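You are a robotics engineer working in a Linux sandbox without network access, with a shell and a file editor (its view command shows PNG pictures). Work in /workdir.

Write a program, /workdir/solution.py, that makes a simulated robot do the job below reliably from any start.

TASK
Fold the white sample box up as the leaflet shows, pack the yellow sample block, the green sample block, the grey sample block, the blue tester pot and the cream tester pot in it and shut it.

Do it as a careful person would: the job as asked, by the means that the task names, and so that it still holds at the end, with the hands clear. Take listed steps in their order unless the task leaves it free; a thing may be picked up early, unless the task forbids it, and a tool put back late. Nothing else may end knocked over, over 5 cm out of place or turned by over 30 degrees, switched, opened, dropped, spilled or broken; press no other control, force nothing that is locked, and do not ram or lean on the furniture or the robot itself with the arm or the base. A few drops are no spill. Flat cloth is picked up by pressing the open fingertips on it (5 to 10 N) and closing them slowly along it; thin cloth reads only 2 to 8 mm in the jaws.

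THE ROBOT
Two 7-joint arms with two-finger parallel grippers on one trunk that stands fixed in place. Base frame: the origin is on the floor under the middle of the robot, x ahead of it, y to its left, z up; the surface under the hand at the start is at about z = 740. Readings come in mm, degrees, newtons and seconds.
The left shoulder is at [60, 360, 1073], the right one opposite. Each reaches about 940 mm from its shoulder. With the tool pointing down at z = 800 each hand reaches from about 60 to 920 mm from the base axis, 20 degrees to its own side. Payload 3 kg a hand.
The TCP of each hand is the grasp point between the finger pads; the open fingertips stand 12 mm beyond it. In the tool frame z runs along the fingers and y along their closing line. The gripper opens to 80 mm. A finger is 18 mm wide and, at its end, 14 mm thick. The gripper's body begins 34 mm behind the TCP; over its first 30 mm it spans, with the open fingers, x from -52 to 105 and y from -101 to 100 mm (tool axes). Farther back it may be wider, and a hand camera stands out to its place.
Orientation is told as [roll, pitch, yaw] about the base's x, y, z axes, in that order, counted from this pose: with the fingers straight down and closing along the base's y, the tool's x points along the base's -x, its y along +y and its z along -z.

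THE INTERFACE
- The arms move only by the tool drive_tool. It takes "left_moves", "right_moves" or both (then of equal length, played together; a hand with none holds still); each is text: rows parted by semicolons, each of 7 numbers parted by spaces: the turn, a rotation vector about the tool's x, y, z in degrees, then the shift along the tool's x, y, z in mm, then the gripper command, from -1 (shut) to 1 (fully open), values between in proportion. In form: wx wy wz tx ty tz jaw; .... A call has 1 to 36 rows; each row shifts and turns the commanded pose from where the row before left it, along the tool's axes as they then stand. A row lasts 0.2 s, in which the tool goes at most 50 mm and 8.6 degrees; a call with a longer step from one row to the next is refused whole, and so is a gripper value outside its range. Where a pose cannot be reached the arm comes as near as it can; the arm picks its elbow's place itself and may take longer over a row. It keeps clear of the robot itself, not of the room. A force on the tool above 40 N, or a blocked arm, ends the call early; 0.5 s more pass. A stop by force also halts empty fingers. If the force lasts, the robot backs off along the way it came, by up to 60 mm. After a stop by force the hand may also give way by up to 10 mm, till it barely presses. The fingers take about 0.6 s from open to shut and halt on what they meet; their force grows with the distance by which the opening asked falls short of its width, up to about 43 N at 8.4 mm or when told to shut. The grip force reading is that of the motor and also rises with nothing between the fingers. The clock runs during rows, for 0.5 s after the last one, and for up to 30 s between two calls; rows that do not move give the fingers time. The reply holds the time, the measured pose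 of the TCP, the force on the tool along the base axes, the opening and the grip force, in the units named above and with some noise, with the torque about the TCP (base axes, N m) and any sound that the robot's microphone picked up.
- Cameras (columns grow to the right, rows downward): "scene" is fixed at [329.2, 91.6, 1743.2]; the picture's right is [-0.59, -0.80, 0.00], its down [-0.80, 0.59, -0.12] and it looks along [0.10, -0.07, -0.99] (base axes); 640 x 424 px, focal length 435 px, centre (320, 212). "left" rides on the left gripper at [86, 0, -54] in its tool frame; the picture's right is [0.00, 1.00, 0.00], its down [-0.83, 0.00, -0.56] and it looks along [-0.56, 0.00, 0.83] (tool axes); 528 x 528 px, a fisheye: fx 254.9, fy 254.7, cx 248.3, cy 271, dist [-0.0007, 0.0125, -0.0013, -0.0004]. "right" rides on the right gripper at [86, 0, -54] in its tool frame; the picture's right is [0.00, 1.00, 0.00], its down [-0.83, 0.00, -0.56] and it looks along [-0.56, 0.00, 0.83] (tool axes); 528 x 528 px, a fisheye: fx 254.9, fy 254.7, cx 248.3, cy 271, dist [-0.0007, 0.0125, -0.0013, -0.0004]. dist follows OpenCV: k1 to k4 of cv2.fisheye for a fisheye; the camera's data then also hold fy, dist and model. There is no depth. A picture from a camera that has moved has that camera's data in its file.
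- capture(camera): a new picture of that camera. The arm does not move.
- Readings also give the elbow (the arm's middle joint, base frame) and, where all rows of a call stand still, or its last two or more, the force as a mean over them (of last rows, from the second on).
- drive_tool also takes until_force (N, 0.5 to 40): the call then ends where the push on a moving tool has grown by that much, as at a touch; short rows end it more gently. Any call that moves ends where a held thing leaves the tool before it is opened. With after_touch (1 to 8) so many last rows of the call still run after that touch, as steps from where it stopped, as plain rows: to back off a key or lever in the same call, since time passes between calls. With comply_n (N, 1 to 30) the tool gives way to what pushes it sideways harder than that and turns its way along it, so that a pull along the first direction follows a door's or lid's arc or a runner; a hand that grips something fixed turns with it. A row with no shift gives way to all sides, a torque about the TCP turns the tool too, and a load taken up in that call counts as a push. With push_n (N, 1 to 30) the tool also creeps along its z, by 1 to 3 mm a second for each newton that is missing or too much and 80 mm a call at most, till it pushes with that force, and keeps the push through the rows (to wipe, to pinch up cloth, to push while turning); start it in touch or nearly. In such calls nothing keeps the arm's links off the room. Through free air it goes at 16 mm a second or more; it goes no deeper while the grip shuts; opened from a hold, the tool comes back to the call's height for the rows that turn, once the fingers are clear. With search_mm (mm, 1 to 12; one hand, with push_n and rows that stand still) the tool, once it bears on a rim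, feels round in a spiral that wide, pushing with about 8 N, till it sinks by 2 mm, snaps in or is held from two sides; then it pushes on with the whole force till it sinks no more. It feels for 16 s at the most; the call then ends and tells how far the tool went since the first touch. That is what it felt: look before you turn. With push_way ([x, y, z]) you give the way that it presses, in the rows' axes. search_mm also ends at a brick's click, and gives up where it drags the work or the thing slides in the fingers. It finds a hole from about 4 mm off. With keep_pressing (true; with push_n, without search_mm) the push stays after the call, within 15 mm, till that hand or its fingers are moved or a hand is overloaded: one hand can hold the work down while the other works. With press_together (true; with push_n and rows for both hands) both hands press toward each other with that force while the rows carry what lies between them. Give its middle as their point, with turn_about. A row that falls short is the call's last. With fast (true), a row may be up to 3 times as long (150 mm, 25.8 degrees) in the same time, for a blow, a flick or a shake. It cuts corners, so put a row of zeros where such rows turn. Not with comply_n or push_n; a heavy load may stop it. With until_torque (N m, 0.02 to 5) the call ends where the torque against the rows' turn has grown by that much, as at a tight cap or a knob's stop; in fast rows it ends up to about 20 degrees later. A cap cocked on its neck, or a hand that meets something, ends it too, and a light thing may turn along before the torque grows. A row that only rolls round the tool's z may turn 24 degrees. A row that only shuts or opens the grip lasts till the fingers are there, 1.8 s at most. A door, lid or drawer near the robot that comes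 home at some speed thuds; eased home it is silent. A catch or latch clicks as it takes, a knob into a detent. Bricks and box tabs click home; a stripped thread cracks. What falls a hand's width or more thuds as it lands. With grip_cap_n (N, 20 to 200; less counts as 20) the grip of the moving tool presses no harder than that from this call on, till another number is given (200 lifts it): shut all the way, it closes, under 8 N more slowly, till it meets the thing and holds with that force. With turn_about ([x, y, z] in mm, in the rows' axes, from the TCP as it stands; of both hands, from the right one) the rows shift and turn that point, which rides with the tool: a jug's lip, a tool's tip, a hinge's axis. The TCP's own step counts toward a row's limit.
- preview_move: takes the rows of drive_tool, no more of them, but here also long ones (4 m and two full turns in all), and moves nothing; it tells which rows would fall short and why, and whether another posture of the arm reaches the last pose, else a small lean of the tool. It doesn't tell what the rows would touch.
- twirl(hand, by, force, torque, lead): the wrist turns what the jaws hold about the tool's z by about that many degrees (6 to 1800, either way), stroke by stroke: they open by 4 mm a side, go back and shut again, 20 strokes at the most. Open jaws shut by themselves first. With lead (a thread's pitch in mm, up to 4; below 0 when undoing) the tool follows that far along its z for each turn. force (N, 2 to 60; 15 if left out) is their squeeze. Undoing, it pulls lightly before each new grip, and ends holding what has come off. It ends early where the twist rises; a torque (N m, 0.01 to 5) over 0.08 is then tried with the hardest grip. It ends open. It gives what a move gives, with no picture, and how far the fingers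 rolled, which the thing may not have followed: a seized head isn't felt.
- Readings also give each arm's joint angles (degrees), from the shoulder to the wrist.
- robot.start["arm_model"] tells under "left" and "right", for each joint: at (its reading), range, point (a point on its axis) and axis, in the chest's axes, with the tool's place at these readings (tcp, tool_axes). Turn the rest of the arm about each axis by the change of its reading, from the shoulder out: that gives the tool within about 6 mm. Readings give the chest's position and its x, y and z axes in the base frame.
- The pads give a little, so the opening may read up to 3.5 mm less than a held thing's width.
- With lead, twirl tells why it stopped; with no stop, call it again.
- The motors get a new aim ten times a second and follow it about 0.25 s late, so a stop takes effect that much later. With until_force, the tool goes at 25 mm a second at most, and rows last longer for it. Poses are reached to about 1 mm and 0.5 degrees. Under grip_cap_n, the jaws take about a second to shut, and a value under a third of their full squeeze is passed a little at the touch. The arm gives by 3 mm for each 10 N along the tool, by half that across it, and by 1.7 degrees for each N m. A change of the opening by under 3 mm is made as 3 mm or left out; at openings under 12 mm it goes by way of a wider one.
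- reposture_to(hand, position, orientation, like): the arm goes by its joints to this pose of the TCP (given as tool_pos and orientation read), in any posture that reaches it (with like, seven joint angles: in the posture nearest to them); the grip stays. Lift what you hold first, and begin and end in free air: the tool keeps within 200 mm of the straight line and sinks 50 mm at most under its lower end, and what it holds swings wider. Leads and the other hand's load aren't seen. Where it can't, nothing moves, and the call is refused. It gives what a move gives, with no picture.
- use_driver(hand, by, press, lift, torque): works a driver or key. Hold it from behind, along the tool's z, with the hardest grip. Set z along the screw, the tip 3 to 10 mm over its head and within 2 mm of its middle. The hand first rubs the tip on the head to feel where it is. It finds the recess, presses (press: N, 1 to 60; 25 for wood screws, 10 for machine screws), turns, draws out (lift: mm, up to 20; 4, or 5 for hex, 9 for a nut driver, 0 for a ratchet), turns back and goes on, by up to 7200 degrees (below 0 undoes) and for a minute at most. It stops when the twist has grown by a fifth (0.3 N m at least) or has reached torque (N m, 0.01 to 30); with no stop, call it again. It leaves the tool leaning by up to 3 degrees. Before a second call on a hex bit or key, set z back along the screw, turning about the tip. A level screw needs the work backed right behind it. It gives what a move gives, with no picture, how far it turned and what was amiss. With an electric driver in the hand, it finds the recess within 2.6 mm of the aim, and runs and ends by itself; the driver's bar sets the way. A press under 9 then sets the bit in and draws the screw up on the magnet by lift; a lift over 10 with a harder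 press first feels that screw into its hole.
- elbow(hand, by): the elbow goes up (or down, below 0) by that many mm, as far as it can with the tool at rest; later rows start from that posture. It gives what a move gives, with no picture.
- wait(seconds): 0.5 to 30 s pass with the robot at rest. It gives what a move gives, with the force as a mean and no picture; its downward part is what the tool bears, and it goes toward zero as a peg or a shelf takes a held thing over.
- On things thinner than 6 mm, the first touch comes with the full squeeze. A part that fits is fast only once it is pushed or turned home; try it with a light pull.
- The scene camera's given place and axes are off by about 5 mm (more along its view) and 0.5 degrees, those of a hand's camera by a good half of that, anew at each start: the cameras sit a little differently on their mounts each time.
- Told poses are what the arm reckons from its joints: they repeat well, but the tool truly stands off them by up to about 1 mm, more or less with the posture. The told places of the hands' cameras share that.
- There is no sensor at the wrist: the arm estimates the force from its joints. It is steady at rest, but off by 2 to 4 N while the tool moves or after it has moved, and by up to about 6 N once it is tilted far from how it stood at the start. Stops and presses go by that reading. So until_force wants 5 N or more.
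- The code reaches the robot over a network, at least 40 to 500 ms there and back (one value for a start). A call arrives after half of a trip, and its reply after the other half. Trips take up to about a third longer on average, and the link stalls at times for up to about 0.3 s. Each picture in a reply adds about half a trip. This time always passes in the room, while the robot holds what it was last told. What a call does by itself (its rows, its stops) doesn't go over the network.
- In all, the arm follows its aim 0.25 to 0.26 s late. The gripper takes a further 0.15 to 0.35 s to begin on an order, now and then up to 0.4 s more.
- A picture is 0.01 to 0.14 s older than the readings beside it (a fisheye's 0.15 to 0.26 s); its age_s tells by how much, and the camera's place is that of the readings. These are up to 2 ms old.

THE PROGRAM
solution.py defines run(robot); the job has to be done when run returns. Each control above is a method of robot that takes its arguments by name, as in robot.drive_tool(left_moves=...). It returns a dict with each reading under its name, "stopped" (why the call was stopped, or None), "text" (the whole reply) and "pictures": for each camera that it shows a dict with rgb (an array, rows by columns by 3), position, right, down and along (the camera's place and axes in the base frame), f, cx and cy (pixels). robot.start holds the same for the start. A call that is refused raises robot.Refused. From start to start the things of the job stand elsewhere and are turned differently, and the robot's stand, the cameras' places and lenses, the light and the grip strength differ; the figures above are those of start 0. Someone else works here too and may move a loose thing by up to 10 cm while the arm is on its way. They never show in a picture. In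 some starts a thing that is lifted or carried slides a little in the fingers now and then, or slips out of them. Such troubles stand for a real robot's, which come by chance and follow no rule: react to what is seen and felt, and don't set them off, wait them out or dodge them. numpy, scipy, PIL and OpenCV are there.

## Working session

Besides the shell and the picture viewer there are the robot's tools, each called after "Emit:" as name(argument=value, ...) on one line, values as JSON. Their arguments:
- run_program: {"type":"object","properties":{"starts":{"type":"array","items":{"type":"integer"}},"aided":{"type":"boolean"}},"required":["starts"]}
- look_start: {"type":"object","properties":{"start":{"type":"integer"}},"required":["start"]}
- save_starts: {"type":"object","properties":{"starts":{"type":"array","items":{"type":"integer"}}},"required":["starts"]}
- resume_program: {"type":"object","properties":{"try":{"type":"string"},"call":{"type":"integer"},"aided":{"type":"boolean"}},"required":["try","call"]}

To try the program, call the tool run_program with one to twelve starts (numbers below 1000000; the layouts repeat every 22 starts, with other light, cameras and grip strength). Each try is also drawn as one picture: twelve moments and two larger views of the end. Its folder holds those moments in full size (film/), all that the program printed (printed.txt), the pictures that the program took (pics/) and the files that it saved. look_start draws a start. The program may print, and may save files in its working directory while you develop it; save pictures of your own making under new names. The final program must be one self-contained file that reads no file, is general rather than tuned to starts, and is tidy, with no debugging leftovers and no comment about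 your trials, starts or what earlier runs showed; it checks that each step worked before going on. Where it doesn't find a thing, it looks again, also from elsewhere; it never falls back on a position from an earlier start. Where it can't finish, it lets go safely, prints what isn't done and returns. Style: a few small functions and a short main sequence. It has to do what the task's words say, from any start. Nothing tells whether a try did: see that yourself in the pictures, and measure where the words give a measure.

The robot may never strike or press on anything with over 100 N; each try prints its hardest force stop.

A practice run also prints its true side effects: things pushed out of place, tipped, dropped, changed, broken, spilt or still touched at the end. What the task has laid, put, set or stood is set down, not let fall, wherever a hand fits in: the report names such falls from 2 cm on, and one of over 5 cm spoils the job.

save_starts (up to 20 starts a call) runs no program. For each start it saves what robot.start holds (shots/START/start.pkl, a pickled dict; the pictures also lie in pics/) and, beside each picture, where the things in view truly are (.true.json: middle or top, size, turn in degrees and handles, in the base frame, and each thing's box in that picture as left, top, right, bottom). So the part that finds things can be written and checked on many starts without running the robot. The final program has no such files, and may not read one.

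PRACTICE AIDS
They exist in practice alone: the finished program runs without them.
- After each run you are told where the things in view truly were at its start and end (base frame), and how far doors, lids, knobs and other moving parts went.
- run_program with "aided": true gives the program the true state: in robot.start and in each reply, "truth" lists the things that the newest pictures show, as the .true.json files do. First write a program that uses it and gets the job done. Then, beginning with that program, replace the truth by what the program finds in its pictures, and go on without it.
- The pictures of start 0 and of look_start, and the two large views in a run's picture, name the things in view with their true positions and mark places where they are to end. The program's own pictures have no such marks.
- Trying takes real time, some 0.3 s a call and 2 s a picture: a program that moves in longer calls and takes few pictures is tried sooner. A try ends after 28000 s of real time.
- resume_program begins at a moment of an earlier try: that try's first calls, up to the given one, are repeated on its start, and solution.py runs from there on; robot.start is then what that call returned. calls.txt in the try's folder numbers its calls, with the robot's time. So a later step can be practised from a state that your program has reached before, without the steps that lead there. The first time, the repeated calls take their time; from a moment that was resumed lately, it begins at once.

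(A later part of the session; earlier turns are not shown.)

Emit:
run_program(starts=[1024,1039,1032,1046,1047,1054,1057,1061], aided=true)

```text
start 1024: the program ran to its end; ended at 2380 s after 1226 calls; force stops 0; side effects: none; picture: runs/096_start1024/film.png
truly, at the start (base frame, mm): white sample box middle [732.0, 26.0, 742.0], turned -2.0 degrees; yellow sample block middle [525.0, -194.0, 749.0], turned -71.0 degrees; white sample box inside top [732.0, 28.0, 743.0], turned -2.0 degrees; green sample block middle [525.0, -114.0, 749.0], turned 107.0 degrees; grey sample block middle [551.0, 153.0, 749.0], turned -112.0 degrees; blue tester pot middle [604.0, -347.0, 749.0], turned 125.0 degrees; cream tester pot middle [532.0, 13.0, 749.0], turned 99.0 degrees; white sample box left back ear middle [630.0, 134.0, 742.0], turned to -0.0 degrees (shut 90.0, open 0.0); white sample box left lid wing middle [643.0, 237.0, 741.0], turned to 0.0 degrees (shut 90.0, open 0.0); white sample box left side middle [626.0, 29.0, 742.0], turned to -0.0 degrees (shut 90.0, open 0.0); sprayer pump barrel middle [346.0, -493.0, 815.0], turned 120.0 degrees; leaflet middle [352.0, -15.0, 873.0], turned 98.0 degrees; white sample box back wall middle [735.0, 131.0, 742.0], turned to -0.1 degrees (shut 90.0, open 0.0); white sample box lid middle [738.0, 231.0, 741.0], turned to 0.1 degrees (shut 90.0, open 0.0); white sample box left front ear middle [623.0, -78.0, 742.0], turned to 0.0 degrees (shut 90.0, open 0.0); white sample box lid flap middle [741.0, 326.0, 741.0], turned to -0.0 degrees (shut 90.0, open 0.0)
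truly, at the end (base frame, mm): white sample box inside top [628.0, -223.0, 743.0], turned 8.0 degrees; white sample box wall top middle [640.0, -302.0, 789.0], turned to 89.7 degrees (shut 90.0, open 0.0); white sample box front wall middle [640.0, -306.0, 765.0], turned to 89.4 degrees (shut 90.0, open 0.0); white sample box inner wall middle [639.0, -299.0, 765.0], turned to 89.5 degrees (shut 90.0, open 0.0); white sample box lid flap middle [639.0, -294.0, 763.0], turned to 84.9 degrees (shut 90.0, open 0.0); orange scrap tray middle [610.0, -580.0, 752.0], turned 90.0 degrees; worn piston seal middle [730.0, -620.0, 747.0], turned 90.0 degrees; brass gland middle [660.0, -770.0, 855.0], turned 90.0 degrees; white sample box lid middle [628.0, -218.0, 785.0], turned to 94.8 degrees (shut 90.0, open 0.0); blue packing ring middle [660.0, -770.0, 843.0], turned 90.0 degrees; leather packing ring middle [660.0, -770.0, 832.0], turned 90.0 degrees; white sample box right side middle [710.0, -213.0, 765.0], turned to 89.6 degrees (shut 90.0, open 0.0); white sample box right lid wing middle [705.0, -209.0, 767.0], turned to 88.5 degrees (shut 90.0, open 0.0); blue packing ring middle [660.0, -770.0, 821.0], turned 90.0 degrees; white sample box left side middle [548.0, -236.0, 765.0], turned to 89.7 degrees (shut 90.0, open 0.0); white sample box left lid wing middle [551.0, -231.0, 767.0], turned to 88.2 degrees (shut 90.0, open 0.0)
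truly, parts that move: white sample box left back ear turns from 90 (shut) to 0 (open) degrees: -0 at the start, -14.6 to 145.2 on the way, 89.4 at the end; white sample box left lid wing turns from 90 (shut) to 0 (open) degrees: 0 at the start, 0 to 155.5 on the way, 88.2 at the end; white sample box left side turns from 90 (shut) to 0 (open) degrees: -0 at the start, -0 to 141.5 on the way, 89.7 at the end; white sample box back wall turns from 90 (shut) to 0 (open) degrees: -0.1 at the start, -0.9 to 90.5 on the way, 87.6 at the end; white sample box lid turns from 90 (shut) to 0 (open) degrees: 0.1 at the start, -1 to 94.8 on the way, 94.8 at the end; white sample box left front ear turns from 90 (shut) to 0 (open) degrees: 0 at the start, -14.6 to 146.6 on the way, 89.6 at the end; white sample box lid flap turns from 90 (shut) to 0 (open) degrees: -0 at the start, -0 to 123.9 on the way, 84.9 at the end; white sample box inner wall turns from 90 (shut) to 0 (open) degrees: 0 at the start, -1.3 to 108.6 on the way, 89.5 at the end
2 Trouble: the cream tester pot was not grasped
2 Trouble: the grey sample block is not where it was
2 Trouble: the grey sample block is not where it was
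13 Trouble: a sample slipped out of the fingers
13 Trouble: a sample slipped out of the fingers
17 Trouble: the cream tester pot cannot be carried to the box
17 Trouble: a sample slipped out of the fingers
18 END 1226 ls=91 rbe=85 rs=89 lfe=90 rfe=90 lbe=86 fw=89 iw=89 wt=90 tilt=0 bw=35 lf=85 llw=88 rlw=88 l=95

start 1039: the program ran to its end; ended at 2428 s after 1241 calls; force stops 0; side effects: none; picture: runs/096_start1039/film.png
truly, at the start (base frame, mm): white sample box middle [734.0, 27.0, 741.0], turned 0.0 degrees; yellow sample block middle [583.0, -51.0, 751.0], turned 71.0 degrees; white sample box inside top [734.0, 28.0, 743.0], turned 0.0 degrees; green sample block middle [710.0, -228.0, 749.0], turned -80.0 degrees; grey sample block middle [569.0, 22.0, 749.0], turned 0.0 degrees; blue tester pot middle [587.0, 103.0, 751.0], turned 147.0 degrees; cream tester pot middle [622.0, 237.0, 752.0], turned -9.0 degrees; white sample box left lid wing middle [638.0, 234.0, 741.0], turned to -0.0 degrees (shut 90.0, open 0.0); white sample box lid flap middle [732.0, 327.0, 741.0], turned to 0.0 degrees (shut 90.0, open 0.0); white sample box lid middle [733.0, 232.0, 741.0], turned to 0.0 degrees (shut 90.0, open 0.0); white sample box left back ear middle [628.0, 131.0, 741.0], turned to 0.0 degrees (shut 90.0, open 0.0); sprayer pump barrel middle [396.0, -393.0, 815.0], turned 120.0 degrees; white sample box back wall middle [733.0, 132.0, 741.0], turned to 0.0 degrees (shut 90.0, open 0.0); white sample box left front ear middle [629.0, -81.0, 741.0], turned to 0.0 degrees (shut 90.0, open 0.0); white sample box right lid wing middle [828.0, 236.0, 741.0], turned to 0.0 degrees (shut 90.0, open 0.0); leaflet middle [407.0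, 29.0, 873.0], turned 98.0 degrees
truly, at the end (base frame, mm): white sample box inside top [703.0, -161.0, 743.0], turned 7.0 degrees; white sample box wall top middle [714.0, -240.0, 789.0], turned to 90.4 degrees (shut 90.0, open 0.0); white sample box front wall middle [714.0, -244.0, 765.0], turned to 89.4 degrees (shut 90.0, open 0.0); white sample box inner wall middle [713.0, -236.0, 765.0], turned to 88.7 degrees (shut 90.0, open 0.0); white sample box lid flap middle [713.0, -232.0, 763.0], turned to 84.6 degrees (shut 90.0, open 0.0); white sample box lid middle [703.0, -155.0, 785.0], turned to 95.0 degrees (shut 90.0, open 0.0); orange scrap tray middle [660.0, -480.0, 752.0], turned 90.0 degrees; white sample box left side middle [623.0, -173.0, 765.0], turned to 90.4 degrees (shut 90.0, open 0.0); white sample box left lid wing middle [626.0, -168.0, 767.0], turned to 88.6 degrees (shut 90.0, open 0.0); brass gland middle [710.0, -670.0, 855.0], turned 90.0 degrees; blue packing ring middle [710.0, -670.0, 843.0], turned 90.0 degrees; worn piston seal middle [780.0, -520.0, 747.0], turned 90.0 degrees; white sample box right lid wing middle [780.0, -148.0, 767.0], turned to 88.5 degrees (shut 90.0, open 0.0); white sample box right side middle [785.0, -152.0, 765.0], turned to 89.6 degrees (shut 90.0, open 0.0); leather packing ring middle [710.0, -670.0, 832.0], turned 90.0 degrees; blue packing ring middle [710.0, -670.0, 821.0], turned 90.0 degrees
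truly, parts that move: white sample box left lid wing turns from 90 (shut) to 0 (open) degrees: -0 at the start, -0 to 157.5 on the way, 88.6 at the end; white sample box lid flap turns from 90 (shut) to 0 (open) degrees: 0 at the start, 0 to 118.6 on the way, 84.6 at the end; white sample box lid turns from 90 (shut) to 0 (open) degrees: 0 at the start, -0.9 to 95 on the way, 95 at the end; white sample box left back ear turns from 90 (shut) to 0 (open) degrees: 0 at the start, -22.9 to 145.7 on the way, 89.4 at the end; white sample box back wall turns from 90 (shut) to 0 (open) degrees: 0 at the start, -1.9 to 90.5 on the way, 87.5 at the end; white sample box left front ear turns from 90 (shut) to 0 (open) degrees: 0 at the start, -22.9 to 146.4 on the way, 89.6 at the end; white sample box right lid wing turns from 90 (shut) to 0 (open) degrees: 0 at the start, 0 to 152.1 on the way, 88.5 at the end; white sample box left side turns from 90 (shut) to 0 (open) degrees: -0 at the start, -0 to 144.2 on the way, 90.4 at the end
10 Trouble: the card did not fold
18 END 1241 lbe=87 ls=91 lfe=90 rs=89 rbe=86 rfe=90 wt=90 fw=89 iw=89 tilt=0 bw=36 lf=85 llw=89 rlw=88 l=95

start 1032: the program ran to its end; ended at 2027 s after 1028 calls; force stops 0; side effects: none; picture: runs/096_start1032/film.png
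truly, at the start (base frame, mm): white sample box middle [744.0, 167.0, 742.0], turned -10.0 degrees; yellow sample block middle [533.0, 152.0, 749.0], turned 63.0 degrees; white sample box inside top [744.0, 168.0, 743.0], turned -10.0 degrees; green sample block middle [572.0, 378.0, 749.0], turned 165.0 degrees; grey sample block middle [531.0, -108.0, 749.0], turned 29.0 degrees; blue tester pot middle [504.0, 32.0, 749.0], turned 66.0 degrees; cream tester pot middle [535.0, 237.0, 749.0], turned -178.0 degrees; utility room door lever middle [284.0, 641.0, 1021.0], turned to -0.0 degrees (shut 0.0, open 40.0); leaflet middle [351.0, 144.0, 873.0], turned 93.0 degrees; white sample box left front ear middle [622.0, 79.0, 742.0], turned to 0.0 degrees (shut 90.0, open 0.0); sprayer pump barrel middle [346.0, -343.0, 815.0], turned 120.0 degrees; white sample box left back ear middle [658.0, 288.0, 742.0], turned to -0.0 degrees (shut 90.0, open 0.0); white sample box left lid wing middle [685.0, 388.0, 741.0], turned to 0.0 degrees (shut 90.0, open 0.0); white sample box inner wall middle [717.0, 10.0, 742.0], turned to 0.0 degrees (shut 90.0, open 0.0); white sample box left side middle [640.0, 184.0, 742.0], turned to -0.0 degrees (shut 90.0, open 0.0); white sample box wall top middle [721.0, 37.0, 742.0], turned to 0.0 degrees (shut 90.0, open 0.0)
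truly, at the end (base frame, mm): white sample box inside top [652.0, -129.0, 743.0], turned 2.0 degrees; white sample box wall top middle [656.0, -209.0, 789.0], turned to 89.7 degrees (shut 90.0, open 0.0); white sample box front wall middle [656.0, -213.0, 765.0], turned to 89.4 degrees (shut 90.0, open 0.0); white sample box inner wall middle [656.0, -206.0, 765.0], turned to 89.4 degrees (shut 90.0, open 0.0); white sample box lid flap middle [655.0, -201.0, 763.0], turned to 84.6 degrees (shut 90.0, open 0.0); white sample box lid middle [652.0, -124.0, 785.0], turned to 95.0 degrees (shut 90.0, open 0.0); white sample box right side middle [734.0, -128.0, 765.0], turned to 89.6 degrees (shut 90.0, open 0.0); white sample box right lid wing middle [730.0, -123.0, 767.0], turned to 88.3 degrees (shut 90.0, open 0.0); orange scrap tray middle [610.0, -430.0, 752.0], turned 90.0 degrees; brass gland middle [660.0, -620.0, 855.0], turned 90.0 degrees; worn piston seal middle [730.0, -470.0, 747.0], turned 90.0 degrees; white sample box left lid wing middle [575.0, -129.0, 767.0], turned to 87.8 degrees (shut 90.0, open 0.0); white sample box left side middle [571.0, -134.0, 765.0], turned to 89.9 degrees (shut 90.0, open 0.0); blue packing ring middle [660.0, -620.0, 843.0], turned 90.0 degrees; leather packing ring middle [660.0, -620.0, 832.0], turned 90.0 degrees; blue packing ring middle [660.0, -620.0, 821.0], turned 90.0 degrees
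truly, parts that move: utility room door lever turns from 0 (shut) to 40 (open) degrees: -0 at the start, -0 to -0 on the way, -0 at the end; white sample box left front ear turns from 90 (shut) to 0 (open) degrees: 0 at the start, -24.7 to 146.5 on the way, 89.6 at the end; white sample box left back ear turns from 90 (shut) to 0 (open) degrees: -0 at the start, -24.7 to 144.7 on the way, 89.4 at the end; white sample box left lid wing turns from 90 (shut) to 0 (open) degrees: 0 at the start, 0 to 152.6 on the way, 87.8 at the end; white sample box inner wall turns from 90 (shut) to 0 (open) degrees: 0 at the start, -1.3 to 106.3 on the way, 89.4 at the end; white sample box left side turns from 90 (shut) to 0 (open) degrees: -0 at the start, -0 to 144.9 on the way, 89.9 at the end; white sample box wall top turns from 90 (shut) to 0 (open) degrees: 0 at the start, -0.3 to 98.3 on the way, 89.7 at the end; white sample box back wall turns from 90 (shut) to 0 (open) degrees: -0.1 at the start, -2.1 to 90.5 on the way, 87.4 at the end
16 Trouble: a sample slipped out of the fingers
18 END 1028 lfe=90 lbe=86 ls=91 rfe=90 rs=89 rbe=85 wt=90 fw=89 iw=89 tilt=0 bw=35 lf=85 llw=88 rlw=88 l=95

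start 1046: the program ran to its end; ended at 2949 s after 1386 calls; force stops 19, the hardest at 46 N; side effects: cream tester pot was let fall 4 cm into its place; picture: runs/096_start1046/film.png
truly, at the start (base frame, mm): white sample box middle [732.0, 26.0, 742.0], turned -2.0 degrees; yellow sample block middle [525.0, -194.0, 749.0], turned -71.0 degrees; white sample box inside top [732.0, 28.0, 743.0], turned -2.0 degrees; green sample block middle [525.0, -114.0, 749.0], turned 107.0 degrees; grey sample block middle [551.0, 153.0, 749.0], turned -112.0 degrees; blue tester pot middle [604.0, -347.0, 749.0], turned 125.0 degrees; cream tester pot middle [532.0, 13.0, 749.0], turned 99.0 degrees; leaflet middle [352.0, -15.0, 873.0], turned 98.0 degrees; white sample box left back ear middle [630.0, 134.0, 742.0], turned to -0.0 degrees (shut 90.0, open 0.0); white sample box left side middle [626.0, 29.0, 742.0], turned to -0.0 degrees (shut 90.0, open 0.0); sprayer pump barrel middle [346.0, -493.0, 815.0], turned 120.0 degrees; orange scrap tray middle [610.0, -580.0, 752.0], turned 90.0 degrees; white sample box inner wall middle [726.0, -133.0, 742.0], turned to 0.0 degrees (shut 90.0, open 0.0); white sample box left lid wing middle [643.0, 237.0, 741.0], turned to 0.0 degrees (shut 90.0, open 0.0); white sample box left front ear middle [623.0, -78.0, 742.0], turned to 0.0 degrees (shut 90.0, open 0.0); white sample box wall top middle [727.0, -106.0, 742.0], turned to 0.0 degrees (shut 90.0, open 0.0)
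truly, at the end (base frame, mm): white sample box middle [727.0, -210.0, 741.0], turned 9.0 degrees; yellow sample block middle [454.0, -462.0, 749.0], turned -82.0 degrees; white sample box inside top [726.0, -208.0, 743.0], turned 9.0 degrees; green sample block middle [683.0, -230.0, 752.0], turned 9.0 degrees; grey sample block middle [727.0, -224.0, 752.0], turned 8.0 degrees; blue tester pot middle [690.0, -174.0, 752.0], turned 19.0 degrees; cream tester pot middle [538.0, 91.0, 749.0], turned 68.0 degrees; sprayer pump barrel middle [344.0, -493.0, 815.0], turned 120.0 degrees; orange scrap tray middle [610.0, -580.0, 752.0], turned 90.0 degrees; white sample box lid flap middle [690.0, 36.0, 874.0], turned to 50.1 degrees (shut 90.0, open 0.0); white sample box left side middle [646.0, -222.0, 765.0], turned to 90.7 degrees (shut 90.0, open 0.0); leaflet middle [391.0, -790.0, 873.0], turned 90.0 degrees; worn piston seal middle [730.0, -620.0, 747.0], turned 90.0 degrees; white sample box wall top middle [738.0, -288.0, 789.0], turned to 89.8 degrees (shut 90.0, open 0.0); white sample box front wall middle [739.0, -291.0, 765.0], turned to 89.4 degrees (shut 90.0, open 0.0); white sample box inner wall middle [738.0, -284.0, 765.0], turned to 89.3 degrees (shut 90.0, open 0.0)
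truly, parts that move: white sample box left back ear turns from 90 (shut) to 0 (open) degrees: -0 at the start, -14.8 to 145.7 on the way, 86.5 at the end; white sample box left side turns from 90 (shut) to 0 (open) degrees: -0 at the start, -0 to 141.6 on the way, 90.7 at the end; white sample box inner wall turns from 90 (shut) to 0 (open) degrees: 0 at the start, -0.6 to 101.2 on the way, 89.3 at the end; white sample box left lid wing turns from 90 (shut) to 0 (open) degrees: 0 at the start, 0 to 155.6 on the way, 88.3 at the end; white sample box left front ear turns from 90 (shut) to 0 (open) degrees: 0 at the start, -14.9 to 145.8 on the way, 89.6 at the end; white sample box wall top turns from 90 (shut) to 0 (open) degrees: 0 at the start, -0.3 to 97.9 on the way, 89.8 at the end; white sample box front wall turns from 90 (shut) to 0 (open) degrees: 0 at the start, -2 to 90.6 on the way, 89.4 at the end; white sample box lid turns from 90 (shut) to 0 (open) degrees: 0.1 at the start, -0.8 to 1.7 on the way, -0.8 at the end
11 Trouble: the card did not fold
11 Trouble: the left arm was held up
11 Trouble: the left arm was held up
13 Trouble: the right arm was held up
13 Trouble: the right arm was held up
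13 Trouble: the right arm was held up
14 Trouble: the right arm was held up
14 Trouble: the right arm was held up
14 Trouble: the right arm was held up
15 Trouble: the right arm was held up
15 Trouble: the right arm was held up
15 Trouble: the right arm was held up
16 Trouble: the right arm was held up
16 Trouble: the right arm was held up
16 Trouble: the right arm was held up
16 Trouble: the cream tester pot cannot be carried to the box
16 Trouble: the right arm was held up
16 Trouble: the right arm was held up
16 Trouble: the right arm was held up
16 Trouble: a sample slipped out of the fingers
16 Trouble: the right arm was held up
16 FAILED AssertionError() []
16 END 1386 ls=91 rs=89 lfe=90 rbe=85 rfe=90 lbe=86 fw=89 iw=89 wt=90 tilt=0 bw=35 lf=51 llw=88 rlw=88

start 1047: the program ran to its end; ended at 2023 s after 1020 calls; force stops 0; side effects: none; picture: runs/096_start1047/film.png
truly, at the start (base frame, mm): white sample box middle [710.0, -209.0, 742.0], turned 9.0 degrees; yellow sample block middle [417.0, -244.0, 749.0], turned -78.0 degrees; white sample box inside top [710.0, -207.0, 743.0], turned 9.0 degrees; green sample block middle [511.0, -93.0, 749.0], turned 59.0 degrees; grey sample block middle [542.0, 260.0, 749.0], turned -36.0 degrees; blue tester pot middle [503.0, 3.0, 749.0], turned 130.0 degrees; cream tester pot middle [523.0, 122.0, 749.0], turned -141.0 degrees; white sample box left side middle [606.0, -225.0, 742.0], turned to -0.0 degrees (shut 90.0, open 0.0); white sample box left back ear middle [591.0, -122.0, 742.0], turned to -0.0 degrees (shut 90.0, open 0.0); white sample box left front ear middle [623.0, -331.0, 742.0], turned to 0.0 degrees (shut 90.0, open 0.0); sprayer pump barrel middle [346.0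, -443.0, 815.0], turned 120.0 degrees; white sample box lid flap middle [665.0, 88.0, 741.0], turned to -0.0 degrees (shut 90.0, open 0.0); white sample box left lid wing middle [585.0, -18.0, 741.0], turned to 0.0 degrees (shut 90.0, open 0.0); leaflet middle [349.0, 36.0, 873.0], turned 92.0 degrees; white sample box back wall middle [694.0, -105.0, 742.0], turned to -0.1 degrees (shut 90.0, open 0.0); white sample box front wall middle [726.0, -313.0, 742.0], turned to 0.0 degrees (shut 90.0, open 0.0)
truly, at the end (base frame, mm): white sample box inside top [644.0, -194.0, 743.0], turned 1.0 degrees; white sample box wall top middle [646.0, -274.0, 789.0], turned to 90.6 degrees (shut 90.0, open 0.0); white sample box front wall middle [647.0, -278.0, 765.0], turned to 89.4 degrees (shut 90.0, open 0.0); white sample box inner wall middle [646.0, -271.0, 765.0], turned to 88.6 degrees (shut 90.0, open 0.0); white sample box lid flap middle [646.0, -266.0, 763.0], turned to 85.1 degrees (shut 90.0, open 0.0); orange scrap tray middle [610.0, -530.0, 752.0], turned 90.0 degrees; white sample box lid middle [644.0, -189.0, 785.0], turned to 94.6 degrees (shut 90.0, open 0.0); brass gland middle [660.0, -720.0, 855.0], turned 90.0 degrees; worn piston seal middle [730.0, -570.0, 747.0], turned 90.0 degrees; blue packing ring middle [660.0, -720.0, 843.0], turned 90.0 degrees; white sample box right side middle [726.0, -194.0, 765.0], turned to 89.6 degrees (shut 90.0, open 0.0); white sample box right lid wing middle [722.0, -190.0, 767.0], turned to 88.5 degrees (shut 90.0, open 0.0); leather packing ring middle [660.0, -720.0, 832.0], turned 90.0 degrees; blue packing ring middle [660.0, -720.0, 821.0], turned 90.0 degrees; white sample box left lid wing middle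 [567.0, -193.0, 767.0], turned to 88.0 degrees (shut 90.0, open 0.0); white sample box left side middle [563.0, -198.0, 765.0], turned to 89.8 degrees (shut 90.0, open 0.0)
truly, parts that move: white sample box left side turns from 90 (shut) to 0 (open) degrees: -0 at the start, -0 to 143.2 on the way, 89.8 at the end; white sample box left back ear turns from 90 (shut) to 0 (open) degrees: -0 at the start, -20.1 to 145.8 on the way, 89.4 at the end; white sample box left front ear turns from 90 (shut) to 0 (open) degrees: 0 at the start, -20.1 to 146 on the way, 89.6 at the end; white sample box lid flap turns from 90 (shut) to 0 (open) degrees: -0 at the start, -0 to 126 on the way, 85.1 at the end; white sample box left lid wing turns from 90 (shut) to 0 (open) degrees: 0 at the start, 0 to 152.7 on the way, 88 at the end; white sample box back wall turns from 90 (shut) to 0 (open) degrees: -0.1 at the start, -0.5 to 90.5 on the way, 87.8 at the end; white sample box front wall turns from 90 (shut) to 0 (open) degrees: 0 at the start, -0.1 to 90.6 on the way, 89.4 at the end; white sample box wall top turns from 90 (shut) to 0 (open) degrees: 0 at the start, -0.3 to 98.2 on the way, 90.6 at the end
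14 Trouble: the fingers came down on the green sample block
18 END 1020 lbe=87 lfe=90 ls=90 rs=89 rbe=85 rfe=90 fw=89 iw=88 wt=91 tilt=0 bw=36 lf=85 llw=88 rlw=88 l=95

start 1054: the program ran to its end; ended at 1959 s after 983 calls; force stops 1, the hardest at 40 N; side effects: none; picture: runs/096_start1054/film.png
truly, at the start (base frame, mm): white sample box middle [744.0, 167.0, 742.0], turned -10.0 degrees; yellow sample block middle [533.0, 152.0, 749.0], turned 63.0 degrees; white sample box inside top [744.0, 168.0, 743.0], turned -10.0 degrees; green sample block middle [572.0, 378.0, 749.0], turned 165.0 degrees; grey sample block middle [531.0, -108.0, 749.0], turned 29.0 degrees; blue tester pot middle [504.0, 32.0, 749.0], turned 66.0 degrees; cream tester pot middle [535.0, 237.0, 749.0], turned -178.0 degrees; white sample box left lid wing middle [685.0, 388.0, 741.0], turned to 0.0 degrees (shut 90.0, open 0.0); white sample box left back ear middle [658.0, 288.0, 742.0], turned to -0.0 degrees (shut 90.0, open 0.0); leaflet middle [351.0, 144.0, 873.0], turned 93.0 degrees; white sample box left side middle [640.0, 184.0, 742.0], turned to -0.0 degrees (shut 90.0, open 0.0); white sample box lid middle [778.0, 369.0, 741.0], turned to 0.1 degrees (shut 90.0, open 0.0); white sample box back wall middle [761.0, 271.0, 742.0], turned to -0.1 degrees (shut 90.0, open 0.0); white sample box lid flap middle [794.0, 463.0, 741.0], turned to -0.0 degrees (shut 90.0, open 0.0); sprayer pump barrel middle [346.0, -343.0, 815.0], turned 120.0 degrees; white sample box left front ear middle [622.0, 79.0, 742.0], turned to 0.0 degrees (shut 90.0, open 0.0)
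truly, at the end (base frame, mm): white sample box inside top [652.0, -122.0, 743.0], turned 2.0 degrees; white sample box wall top middle [655.0, -202.0, 789.0], turned to 89.4 degrees (shut 90.0, open 0.0); white sample box front wall middle [655.0, -206.0, 765.0], turned to 89.4 degrees (shut 90.0, open 0.0); white sample box inner wall middle [655.0, -198.0, 765.0], turned to 89.7 degrees (shut 90.0, open 0.0); white sample box lid flap middle [655.0, -194.0, 763.0], turned to 84.7 degrees (shut 90.0, open 0.0); white sample box lid middle [652.0, -117.0, 785.0], turned to 95.0 degrees (shut 90.0, open 0.0); orange scrap tray middle [610.0, -430.0, 752.0], turned 90.0 degrees; white sample box right side middle [734.0, -121.0, 765.0], turned to 89.6 degrees (shut 90.0, open 0.0); white sample box right lid wing middle [729.0, -116.0, 767.0], turned to 88.6 degrees (shut 90.0, open 0.0); brass gland middle [660.0, -620.0, 855.0], turned 90.0 degrees; worn piston seal middle [730.0, -470.0, 747.0], turned 90.0 degrees; white sample box left lid wing middle [574.0, -122.0, 767.0], turned to 87.9 degrees (shut 90.0, open 0.0); white sample box left side middle [571.0, -127.0, 765.0], turned to 89.9 degrees (shut 90.0, open 0.0); blue packing ring middle [660.0, -620.0, 843.0], turned 90.0 degrees; leather packing ring middle [660.0, -620.0, 832.0], turned 90.0 degrees; blue packing ring middle [660.0, -620.0, 821.0], turned 90.0 degrees
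truly, parts that move: white sample box left lid wing turns from 90 (shut) to 0 (open) degrees: 0 at the start, 0 to 156.8 on the way, 87.9 at the end; white sample box left back ear turns from 90 (shut) to 0 (open) degrees: -0 at the start, -24.9 to 143.6 on the way, 89.4 at the end; white sample box left side turns from 90 (shut) to 0 (open) degrees: -0 at the start, -0 to 145 on the way, 89.9 at the end; white sample box lid turns from 90 (shut) to 0 (open) degrees: 0.1 at the start, -0.9 to 95 on the way, 95 at the end; white sample box back wall turns from 90 (shut) to 0 (open) degrees: -0.1 at the start, -1.4 to 90.5 on the way, 87.5 at the end; white sample box lid flap turns from 90 (shut) to 0 (open) degrees: -0 at the start, -0 to 115 on the way, 84.7 at the end; white sample box left front ear turns from 90 (shut) to 0 (open) degrees: 0 at the start, -24.9 to 146 on the way, 89.6 at the end; white sample box right lid wing turns from 90 (shut) to 0 (open) degrees: 0 at the start, 0 to 150 on the way, 88.6 at the end
18 END 983 lfe=90 lbe=85 ls=89 rfe=90 rs=89 rbe=85 wt=90 fw=89 iw=90 tilt=0 bw=37 lf=85 llw=88 rlw=89 l=95

start 1057: the program ran to its end; ended at 2908 s after 1257 calls; force stops 2, the hardest at 40 N; side effects: ap barrel tipped; ap barrel was pushed out of place; picture: runs/096_start1057/film.png
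truly, at the start (base frame, mm): white sample box middle [734.0, 65.0, 742.0], turned 164.0 degrees; yellow sample block middle [447.0, -153.0, 749.0], turned -168.0 degrees; white sample box inside top [734.0, 63.0, 743.0], turned 164.0 degrees; green sample block middle [523.0, 7.0, 749.0], turned -103.0 degrees; grey sample block middle [545.0, 124.0, 749.0], turned 68.0 degrees; blue tester pot middle [599.0, 259.0, 749.0], turned 72.0 degrees; cream tester pot middle [594.0, 326.0, 749.0], turned 15.0 degrees; leaflet middle [356.0, 133.0, 873.0], turned 85.0 degrees; white sample box right lid wing middle [587.0, -111.0, 741.0], turned to 0.0 degrees (shut 90.0, open 0.0); white sample box lid flap middle [654.0, -225.0, 741.0], turned to -0.0 degrees (shut 90.0, open 0.0); white sample box lid middle [680.0, -133.0, 741.0], turned to 0.1 degrees (shut 90.0, open 0.0); white sample box right back ear middle [605.0, -8.0, 742.0], turned to -0.0 degrees (shut 90.0, open 0.0); white sample box back wall middle [706.0, -37.0, 742.0], turned to -0.1 degrees (shut 90.0, open 0.0); white sample box left lid wing middle [770.0, -162.0, 741.0], turned to 0.0 degrees (shut 90.0, open 0.0); white sample box right front ear middle [662.0, 196.0, 742.0], turned to 0.0 degrees (shut 90.0, open 0.0); white sample box left back ear middle [808.0, -64.0, 742.0], turned to -0.0 degrees (shut 90.0, open 0.0)
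truly, at the end (base frame, mm): white sample box middle [702.0, 117.0, 741.0], turned 175.0 degrees; yellow sample block middle [652.0, 136.0, 752.0], turned 176.0 degrees; white sample box inside top [702.0, 116.0, 743.0], turned 175.0 degrees; green sample block middle [389.0, -326.0, 749.0], turned -95.0 degrees; grey sample block middle [700.0, 130.0, 752.0], turned 175.0 degrees; blue tester pot middle [670.0, 76.0, 752.0], turned -131.0 degrees; cream tester pot middle [729.0, 68.0, 752.0], turned -103.0 degrees; sprayer pump barrel middle [234.0, -346.0, 765.0], turned 92.0 degrees; orange scrap tray middle [610.0, -430.0, 752.0], turned 90.0 degrees; white sample box lid flap middle [682.0, -129.0, 874.0], turned to 51.2 degrees (shut 90.0, open 0.0); leaflet middle [377.0, -647.0, 873.0], turned 93.0 degrees; white sample box right lid wing middle [610.0, -51.0, 829.0], turned to 87.6 degrees (shut 90.0, open 0.0); worn piston seal middle [730.0, -470.0, 747.0], turned 90.0 degrees; white sample box left lid wing middle [765.0, -64.0, 829.0], turned to 89.3 degrees (shut 90.0, open 0.0); white sample box lid middle [687.0, -65.0, 812.0], turned to -0.9 degrees (shut 90.0, open 0.0); new piston seal middle [660.0, -620.0, 809.0], turned 90.0 degrees
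truly, parts that move: white sample box right lid wing turns from 90 (shut) to 0 (open) degrees: 0 at the start, 0 to 149.3 on the way, 87.6 at the end; white sample box lid flap turns from 90 (shut) to 0 (open) degrees: -0 at the start, -0 to 96.5 on the way, 51.2 at the end; white sample box lid turns from 90 (shut) to 0 (open) degrees: 0.1 at the start, -0.9 to 0.9 on the way, -0.9 at the end; white sample box right back ear turns from 90 (shut) to 0 (open) degrees: -0 at the start, -24.3 to 146.9 on the way, 86.8 at the end; white sample box back wall turns from 90 (shut) to 0 (open) degrees: -0.1 at the start, -1.1 to 39.6 on the way, 35.4 at the end; white sample box left lid wing turns from 90 (shut) to 0 (open) degrees: 0 at the start, 0 to 153 on the way, 89.3 at the end; white sample box right front ear turns from 90 (shut) to 0 (open) degrees: 0 at the start, -24.4 to 146 on the way, 89.6 at the end; white sample box left back ear turns from 90 (shut) to 0 (open) degrees: -0 at the start, -13.1 to 145.2 on the way, 85.5 at the end
1 Trouble: the right arm has no room
14 Trouble: the right arm was held up
14 Trouble: the spot is not free
14 Trouble: the spot is not free
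15 Trouble: the right arm was held up
15 Trouble: the fingers came down on the green sample block
15 Trouble: the fingers came down on the green sample block
16 Trouble: the fingers came down on the green sample block
16 Trouble: the fingers came down on the green sample block
16 Trouble: the fingers came down on the green sample block
17 Trouble: the fingers came down on the green sample block
17 Trouble: the fingers came down on the green sample block
17 Trouble: the fingers came down on the green sample block
17 Trouble: the fingers came down on the green sample block
17 Trouble: the fingers came down on the green sample block
17 Trouble: the fingers came down on the green sample block
17 Trouble: the fingers came down on the green sample block
17 Trouble: the fingers came down on the green sample block
17 Trouble: the fingers came down on the green sample block
17 FAILED AssertionError() []
17 END 1257 rfe=90 rbe=87 rs=91 lfe=90 ls=89 lbe=85 fw=89 iw=89 wt=90 tilt=0 bw=35 lf=51 rlw=88 llw=89

start 1061: the program ran to its end; ended at 2331 s after 1180 calls; force stops 1, the hardest at 40 N; side effects: none; picture: runs/096_start1061/film.png
truly, at the start (base frame, mm): white sample box middle [734.0, 27.0, 741.0], turned 0.0 degrees; yellow sample block middle [583.0, -51.0, 751.0], turned 71.0 degrees; white sample box inside top [734.0, 28.0, 743.0], turned 0.0 degrees; green sample block middle [710.0, -228.0, 749.0], turned -80.0 degrees; grey sample block middle [569.0, 22.0, 749.0], turned 0.0 degrees; blue tester pot middle [587.0, 103.0, 751.0], turned 147.0 degrees; cream tester pot middle [622.0, 237.0, 752.0], turned -9.0 degrees; white sample box left lid wing middle [638.0, 235.0, 741.0], turned to -0.0 degrees (shut 90.0, open 0.0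); white sample box lid middle [733.0, 232.0, 741.0], turned to 0.0 degrees (shut 90.0, open 0.0); white sample box lid flap middle [732.0, 327.0, 741.0], turned to 0.0 degrees (shut 90.0, open 0.0); white sample box left back ear middle [628.0, 131.0, 741.0], turned to 0.0 degrees (shut 90.0, open 0.0); white sample box back wall middle [733.0, 132.0, 741.0], turned to 0.0 degrees (shut 90.0, open 0.0); white sample box left front ear middle [629.0, -81.0, 741.0], turned to 0.0 degrees (shut 90.0, open 0.0); white sample box inner wall middle [735.0, -132.0, 741.0], turned to -0.0 degrees (shut 90.0, open 0.0); white sample box wall top middle [735.0, -105.0, 741.0], turned to -0.0 degrees (shut 90.0, open 0.0); white sample box right lid wing middle [828.0, 236.0, 741.0], turned to 0.0 degrees (shut 90.0, open 0.0)
truly, at the end (base frame, mm): white sample box inside top [702.0, -166.0, 743.0], turned 8.0 degrees; white sample box wall top middle [713.0, -246.0, 789.0], turned to 89.6 degrees (shut 90.0, open 0.0); white sample box front wall middle [713.0, -249.0, 765.0], turned to 89.4 degrees (shut 90.0, open 0.0); white sample box inner wall middle [712.0, -242.0, 765.0], turned to 89.5 degrees (shut 90.0, open 0.0); white sample box lid flap middle [712.0, -237.0, 764.0], turned to 85.1 degrees (shut 90.0, open 0.0); white sample box lid middle [701.0, -161.0, 786.0], turned to 94.6 degrees (shut 90.0, open 0.0); orange scrap tray middle [660.0, -480.0, 752.0], turned 90.0 degrees; white sample box left lid wing middle [624.0, -174.0, 768.0], turned to 88.0 degrees (shut 90.0, open 0.0); white sample box left side middle [621.0, -179.0, 765.0], turned to 90.0 degrees (shut 90.0, open 0.0); brass gland middle [710.0, -670.0, 855.0], turned 90.0 degrees; blue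 packing ring middle [710.0, -670.0, 843.0], turned 90.0 degrees; worn piston seal middle [780.0, -520.0, 747.0], turned 90.0 degrees; white sample box right lid wing middle [778.0, -153.0, 768.0], turned to 88.1 degrees (shut 90.0, open 0.0); white sample box right side middle [783.0, -157.0, 765.0], turned to 89.6 degrees (shut 90.0, open 0.0); leather packing ring middle [710.0, -670.0, 832.0], turned 90.0 degrees; blue packing ring middle [710.0, -670.0, 821.0], turned 90.0 degrees
truly, parts that move: white sample box left lid wing turns from 90 (shut) to 0 (open) degrees: -0 at the start, -0 to 154.7 on the way, 88 at the end; white sample box lid turns from 90 (shut) to 0 (open) degrees: 0 at the start, -1 to 94.6 on the way, 94.6 at the end; white sample box lid flap turns from 90 (shut) to 0 (open) degrees: 0 at the start, 0 to 124.6 on the way, 85.1 at the end; white sample box left back ear turns from 90 (shut) to 0 (open) degrees: 0 at the start, -21.6 to 146.1 on the way, 89.4 at the end; white sample box back wall turns from 90 (shut) to 0 (open) degrees: 0 at the start, -1 to 90.5 on the way, 87.4 at the end; white sample box left front ear turns from 90 (shut) to 0 (open) degrees: 0 at the start, -21.6 to 146.6 on the way, 89.6 at the end; white sample box inner wall turns from 90 (shut) to 0 (open) degrees: -0 at the start, -1.1 to 110 on the way, 89.5 at the end; white sample box wall top turns from 90 (shut) to 0 (open) degrees: -0 at the start, -0.3 to 97.2 on the way, 89.6 at the end
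12 Trouble: the box has been moved
18 END 1180 lbe=87 ls=91 lfe=90 rs=89 rbe=85 rfe=90 wt=90 fw=89 iw=90 tilt=0 bw=35 lf=85 llw=88 rlw=88 l=95
```

```bash
cd /workdir && wc -l src/*.py && ls && cat mk && cat pq
```

```text
   93 src/a_base.py
  123 src/b_eye.py
  233 src/c_arm.py
  519 src/d_bench.py
  342 src/e_fold.py
 1310 total
bak
d3
dall
dev
dn
ds
dv
mk
pics
pq
pr
pv
runs
shots
solution.py
src
start0
truth.py
v
#!/usr/bin/env python3
"""./mk [last] | ./mk RUN FIRST [LAST] | ./mk final"""
import os, sys, glob, json
a=sys.argv[1:]; src=''.join(open(f).read() for f in sorted(glob.glob('/workdir/src/[a-e]_*.py')))
if a==['final']: open('/workdir/solution.py','w').write(src); sys.exit()
state,first,last=None,0,99
if len(a)==1: last=int(a[0])
if len(a)>1:
    d=glob.glob('/workdir/runs/%03d_start%s'%(int(a[0].split(':')[0]),(a[0]+':*').split(':')[1]))[0]; first=int(a[1]); last=int(a[2]) if len(a)>2 else 99
    state=[json.loads(l.split(' ',2)[2]) for l in open(d+'/states.txt') if l.startswith('STATE %d '%first)][-1]
    print('resume',d.split('/')[-1],'call',state['call'])
open('/workdir/solution.py','w').write(src+open('/workdir/dev/hook.py').read()+'\nSTATE, FIRST, LAST, PEEK = %r, %d, %d, %r\n'%(state,first,last,bool(os.environ.get('PEEK'))))
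#!/bin/bash
# pq RUN START FROM TO : compact log of steps FROM..TO
./pr $1 $2 | awk -v a=$3 -v b=$4 '/^==/{p=($2>=a&&$2<=b)} p' | sed -E 's/  +/ /g; s/ (4|104):[-0-9.]+//g; s/ 8:[-0-9.]+//g; s/ call / /; s/ sample block| tester pot//; s/\[ /[/' | cut -c1-${W:-170}
```

```bash
cd /workdir && cat src/a_base.py
```

```text
"""Fold the sample box, pack the five samples in it and shut it.

The box frame has its origin under the middle of the base and y toward the lid. The hand on
the side of the front wall is called front, the hand on the side of the lid is called back.
"""
import re
from contextlib import suppress
from itertools import product

import cv2
import numpy as np
from scipy.ndimage import map_coordinates
from scipy.optimize import minimize
from scipy.spatial.distance import cdist
from scipy.spatial.transform import Rotation

X, Y, Z = np.eye(3)
DOWN = np.diag([-1.0, 1.0, -1.0])
TABLE = 740.0
TIP = 12.0


class Trouble(Exception):
    """A step did not come out as it should."""


# ---------------------------------------------------------------- geometry

def rot(axis, degrees):
    return Rotation.from_rotvec(np.multiply.outer(np.radians(degrees), axis)).as_matrix()


def cs(degrees):
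    return np.cos(np.radians(degrees)), np.sin(np.radians(degrees))


def wrap(degrees, period=360):
    return (degrees + period / 2) % period - period / 2


def grid(*ranges):
    axes = [np.arange(low, high + step / 2, step) for low, high, step in ranges]
    return np.stack(np.meshgrid(*axes), -1).reshape(-1, len(axes))


def stance(yaw, lean=0, tilt=0):
    """A turn of the hand from straight down: about z, then x (lean), then y (tilt)."""
    return rot(Y, tilt) @ rot(X, lean) @ rot(Z, yaw)


def above(pose, by):
    return pose[0] + by * Z, pose[1]


def backed(pose, by):
    """A pose drawn back along the fingers till it is higher by so much."""
    return pose[0] + by * pose[1][:, 2] / pose[1][2, 2], pose[1]


def subdivided(poses, step, turn_step):
    """The poses after the first, with more put in between so that no step is longer than these."""
    fine = []
    for (p0, R0), (p, R) in zip(poses, poses[1:]):
        turn = Rotation.from_matrix(R0.T @ R).as_rotvec(degrees=True)
        n = int(np.ceil(max(1, np.linalg.norm(p - p0) / step, np.linalg.norm(turn) / turn_step)))
        fine += [(p0 + (p - p0) * k / n, R0 @ rot(turn, k / n)) for k in range(1, n + 1)]
    return fine


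class Frame:
    """A frame on the table top; side = -1 mirrors its y, so that one recipe serves both hands."""

    def __init__(self, x, y, yaw, side=1):
        self.x, self.y, self.yaw, self.side = x, y, yaw, side
        self.flip = np.diag([1.0, side, 1.0])
        self.axes = rot(Z, yaw) @ self.flip
        self.origin, self.numbers = np.array([x, y, TABLE]), np.array([x, y, yaw + 90 - 90 * side])

    def __call__(self, *point):
        return self.origin + self.axes @ np.array(point, float)

    def local(self, points):
        return (points - self.origin) @ self.axes

    def pose(self, point, turn, tool=(0, 0, TIP)):
        """The pose of the TCP that brings a point of the tool to a point of this frame."""
        R = self.axes @ turn @ DOWN @ self.flip
        return self(*point) - R @ self.flip @ np.array(tool, float), R

    def toward(self, other, share):
        return Frame(*(self.origin + share * (other.origin - self.origin))[:2], self.yaw + share * (other.yaw - self.yaw), self.side)
```

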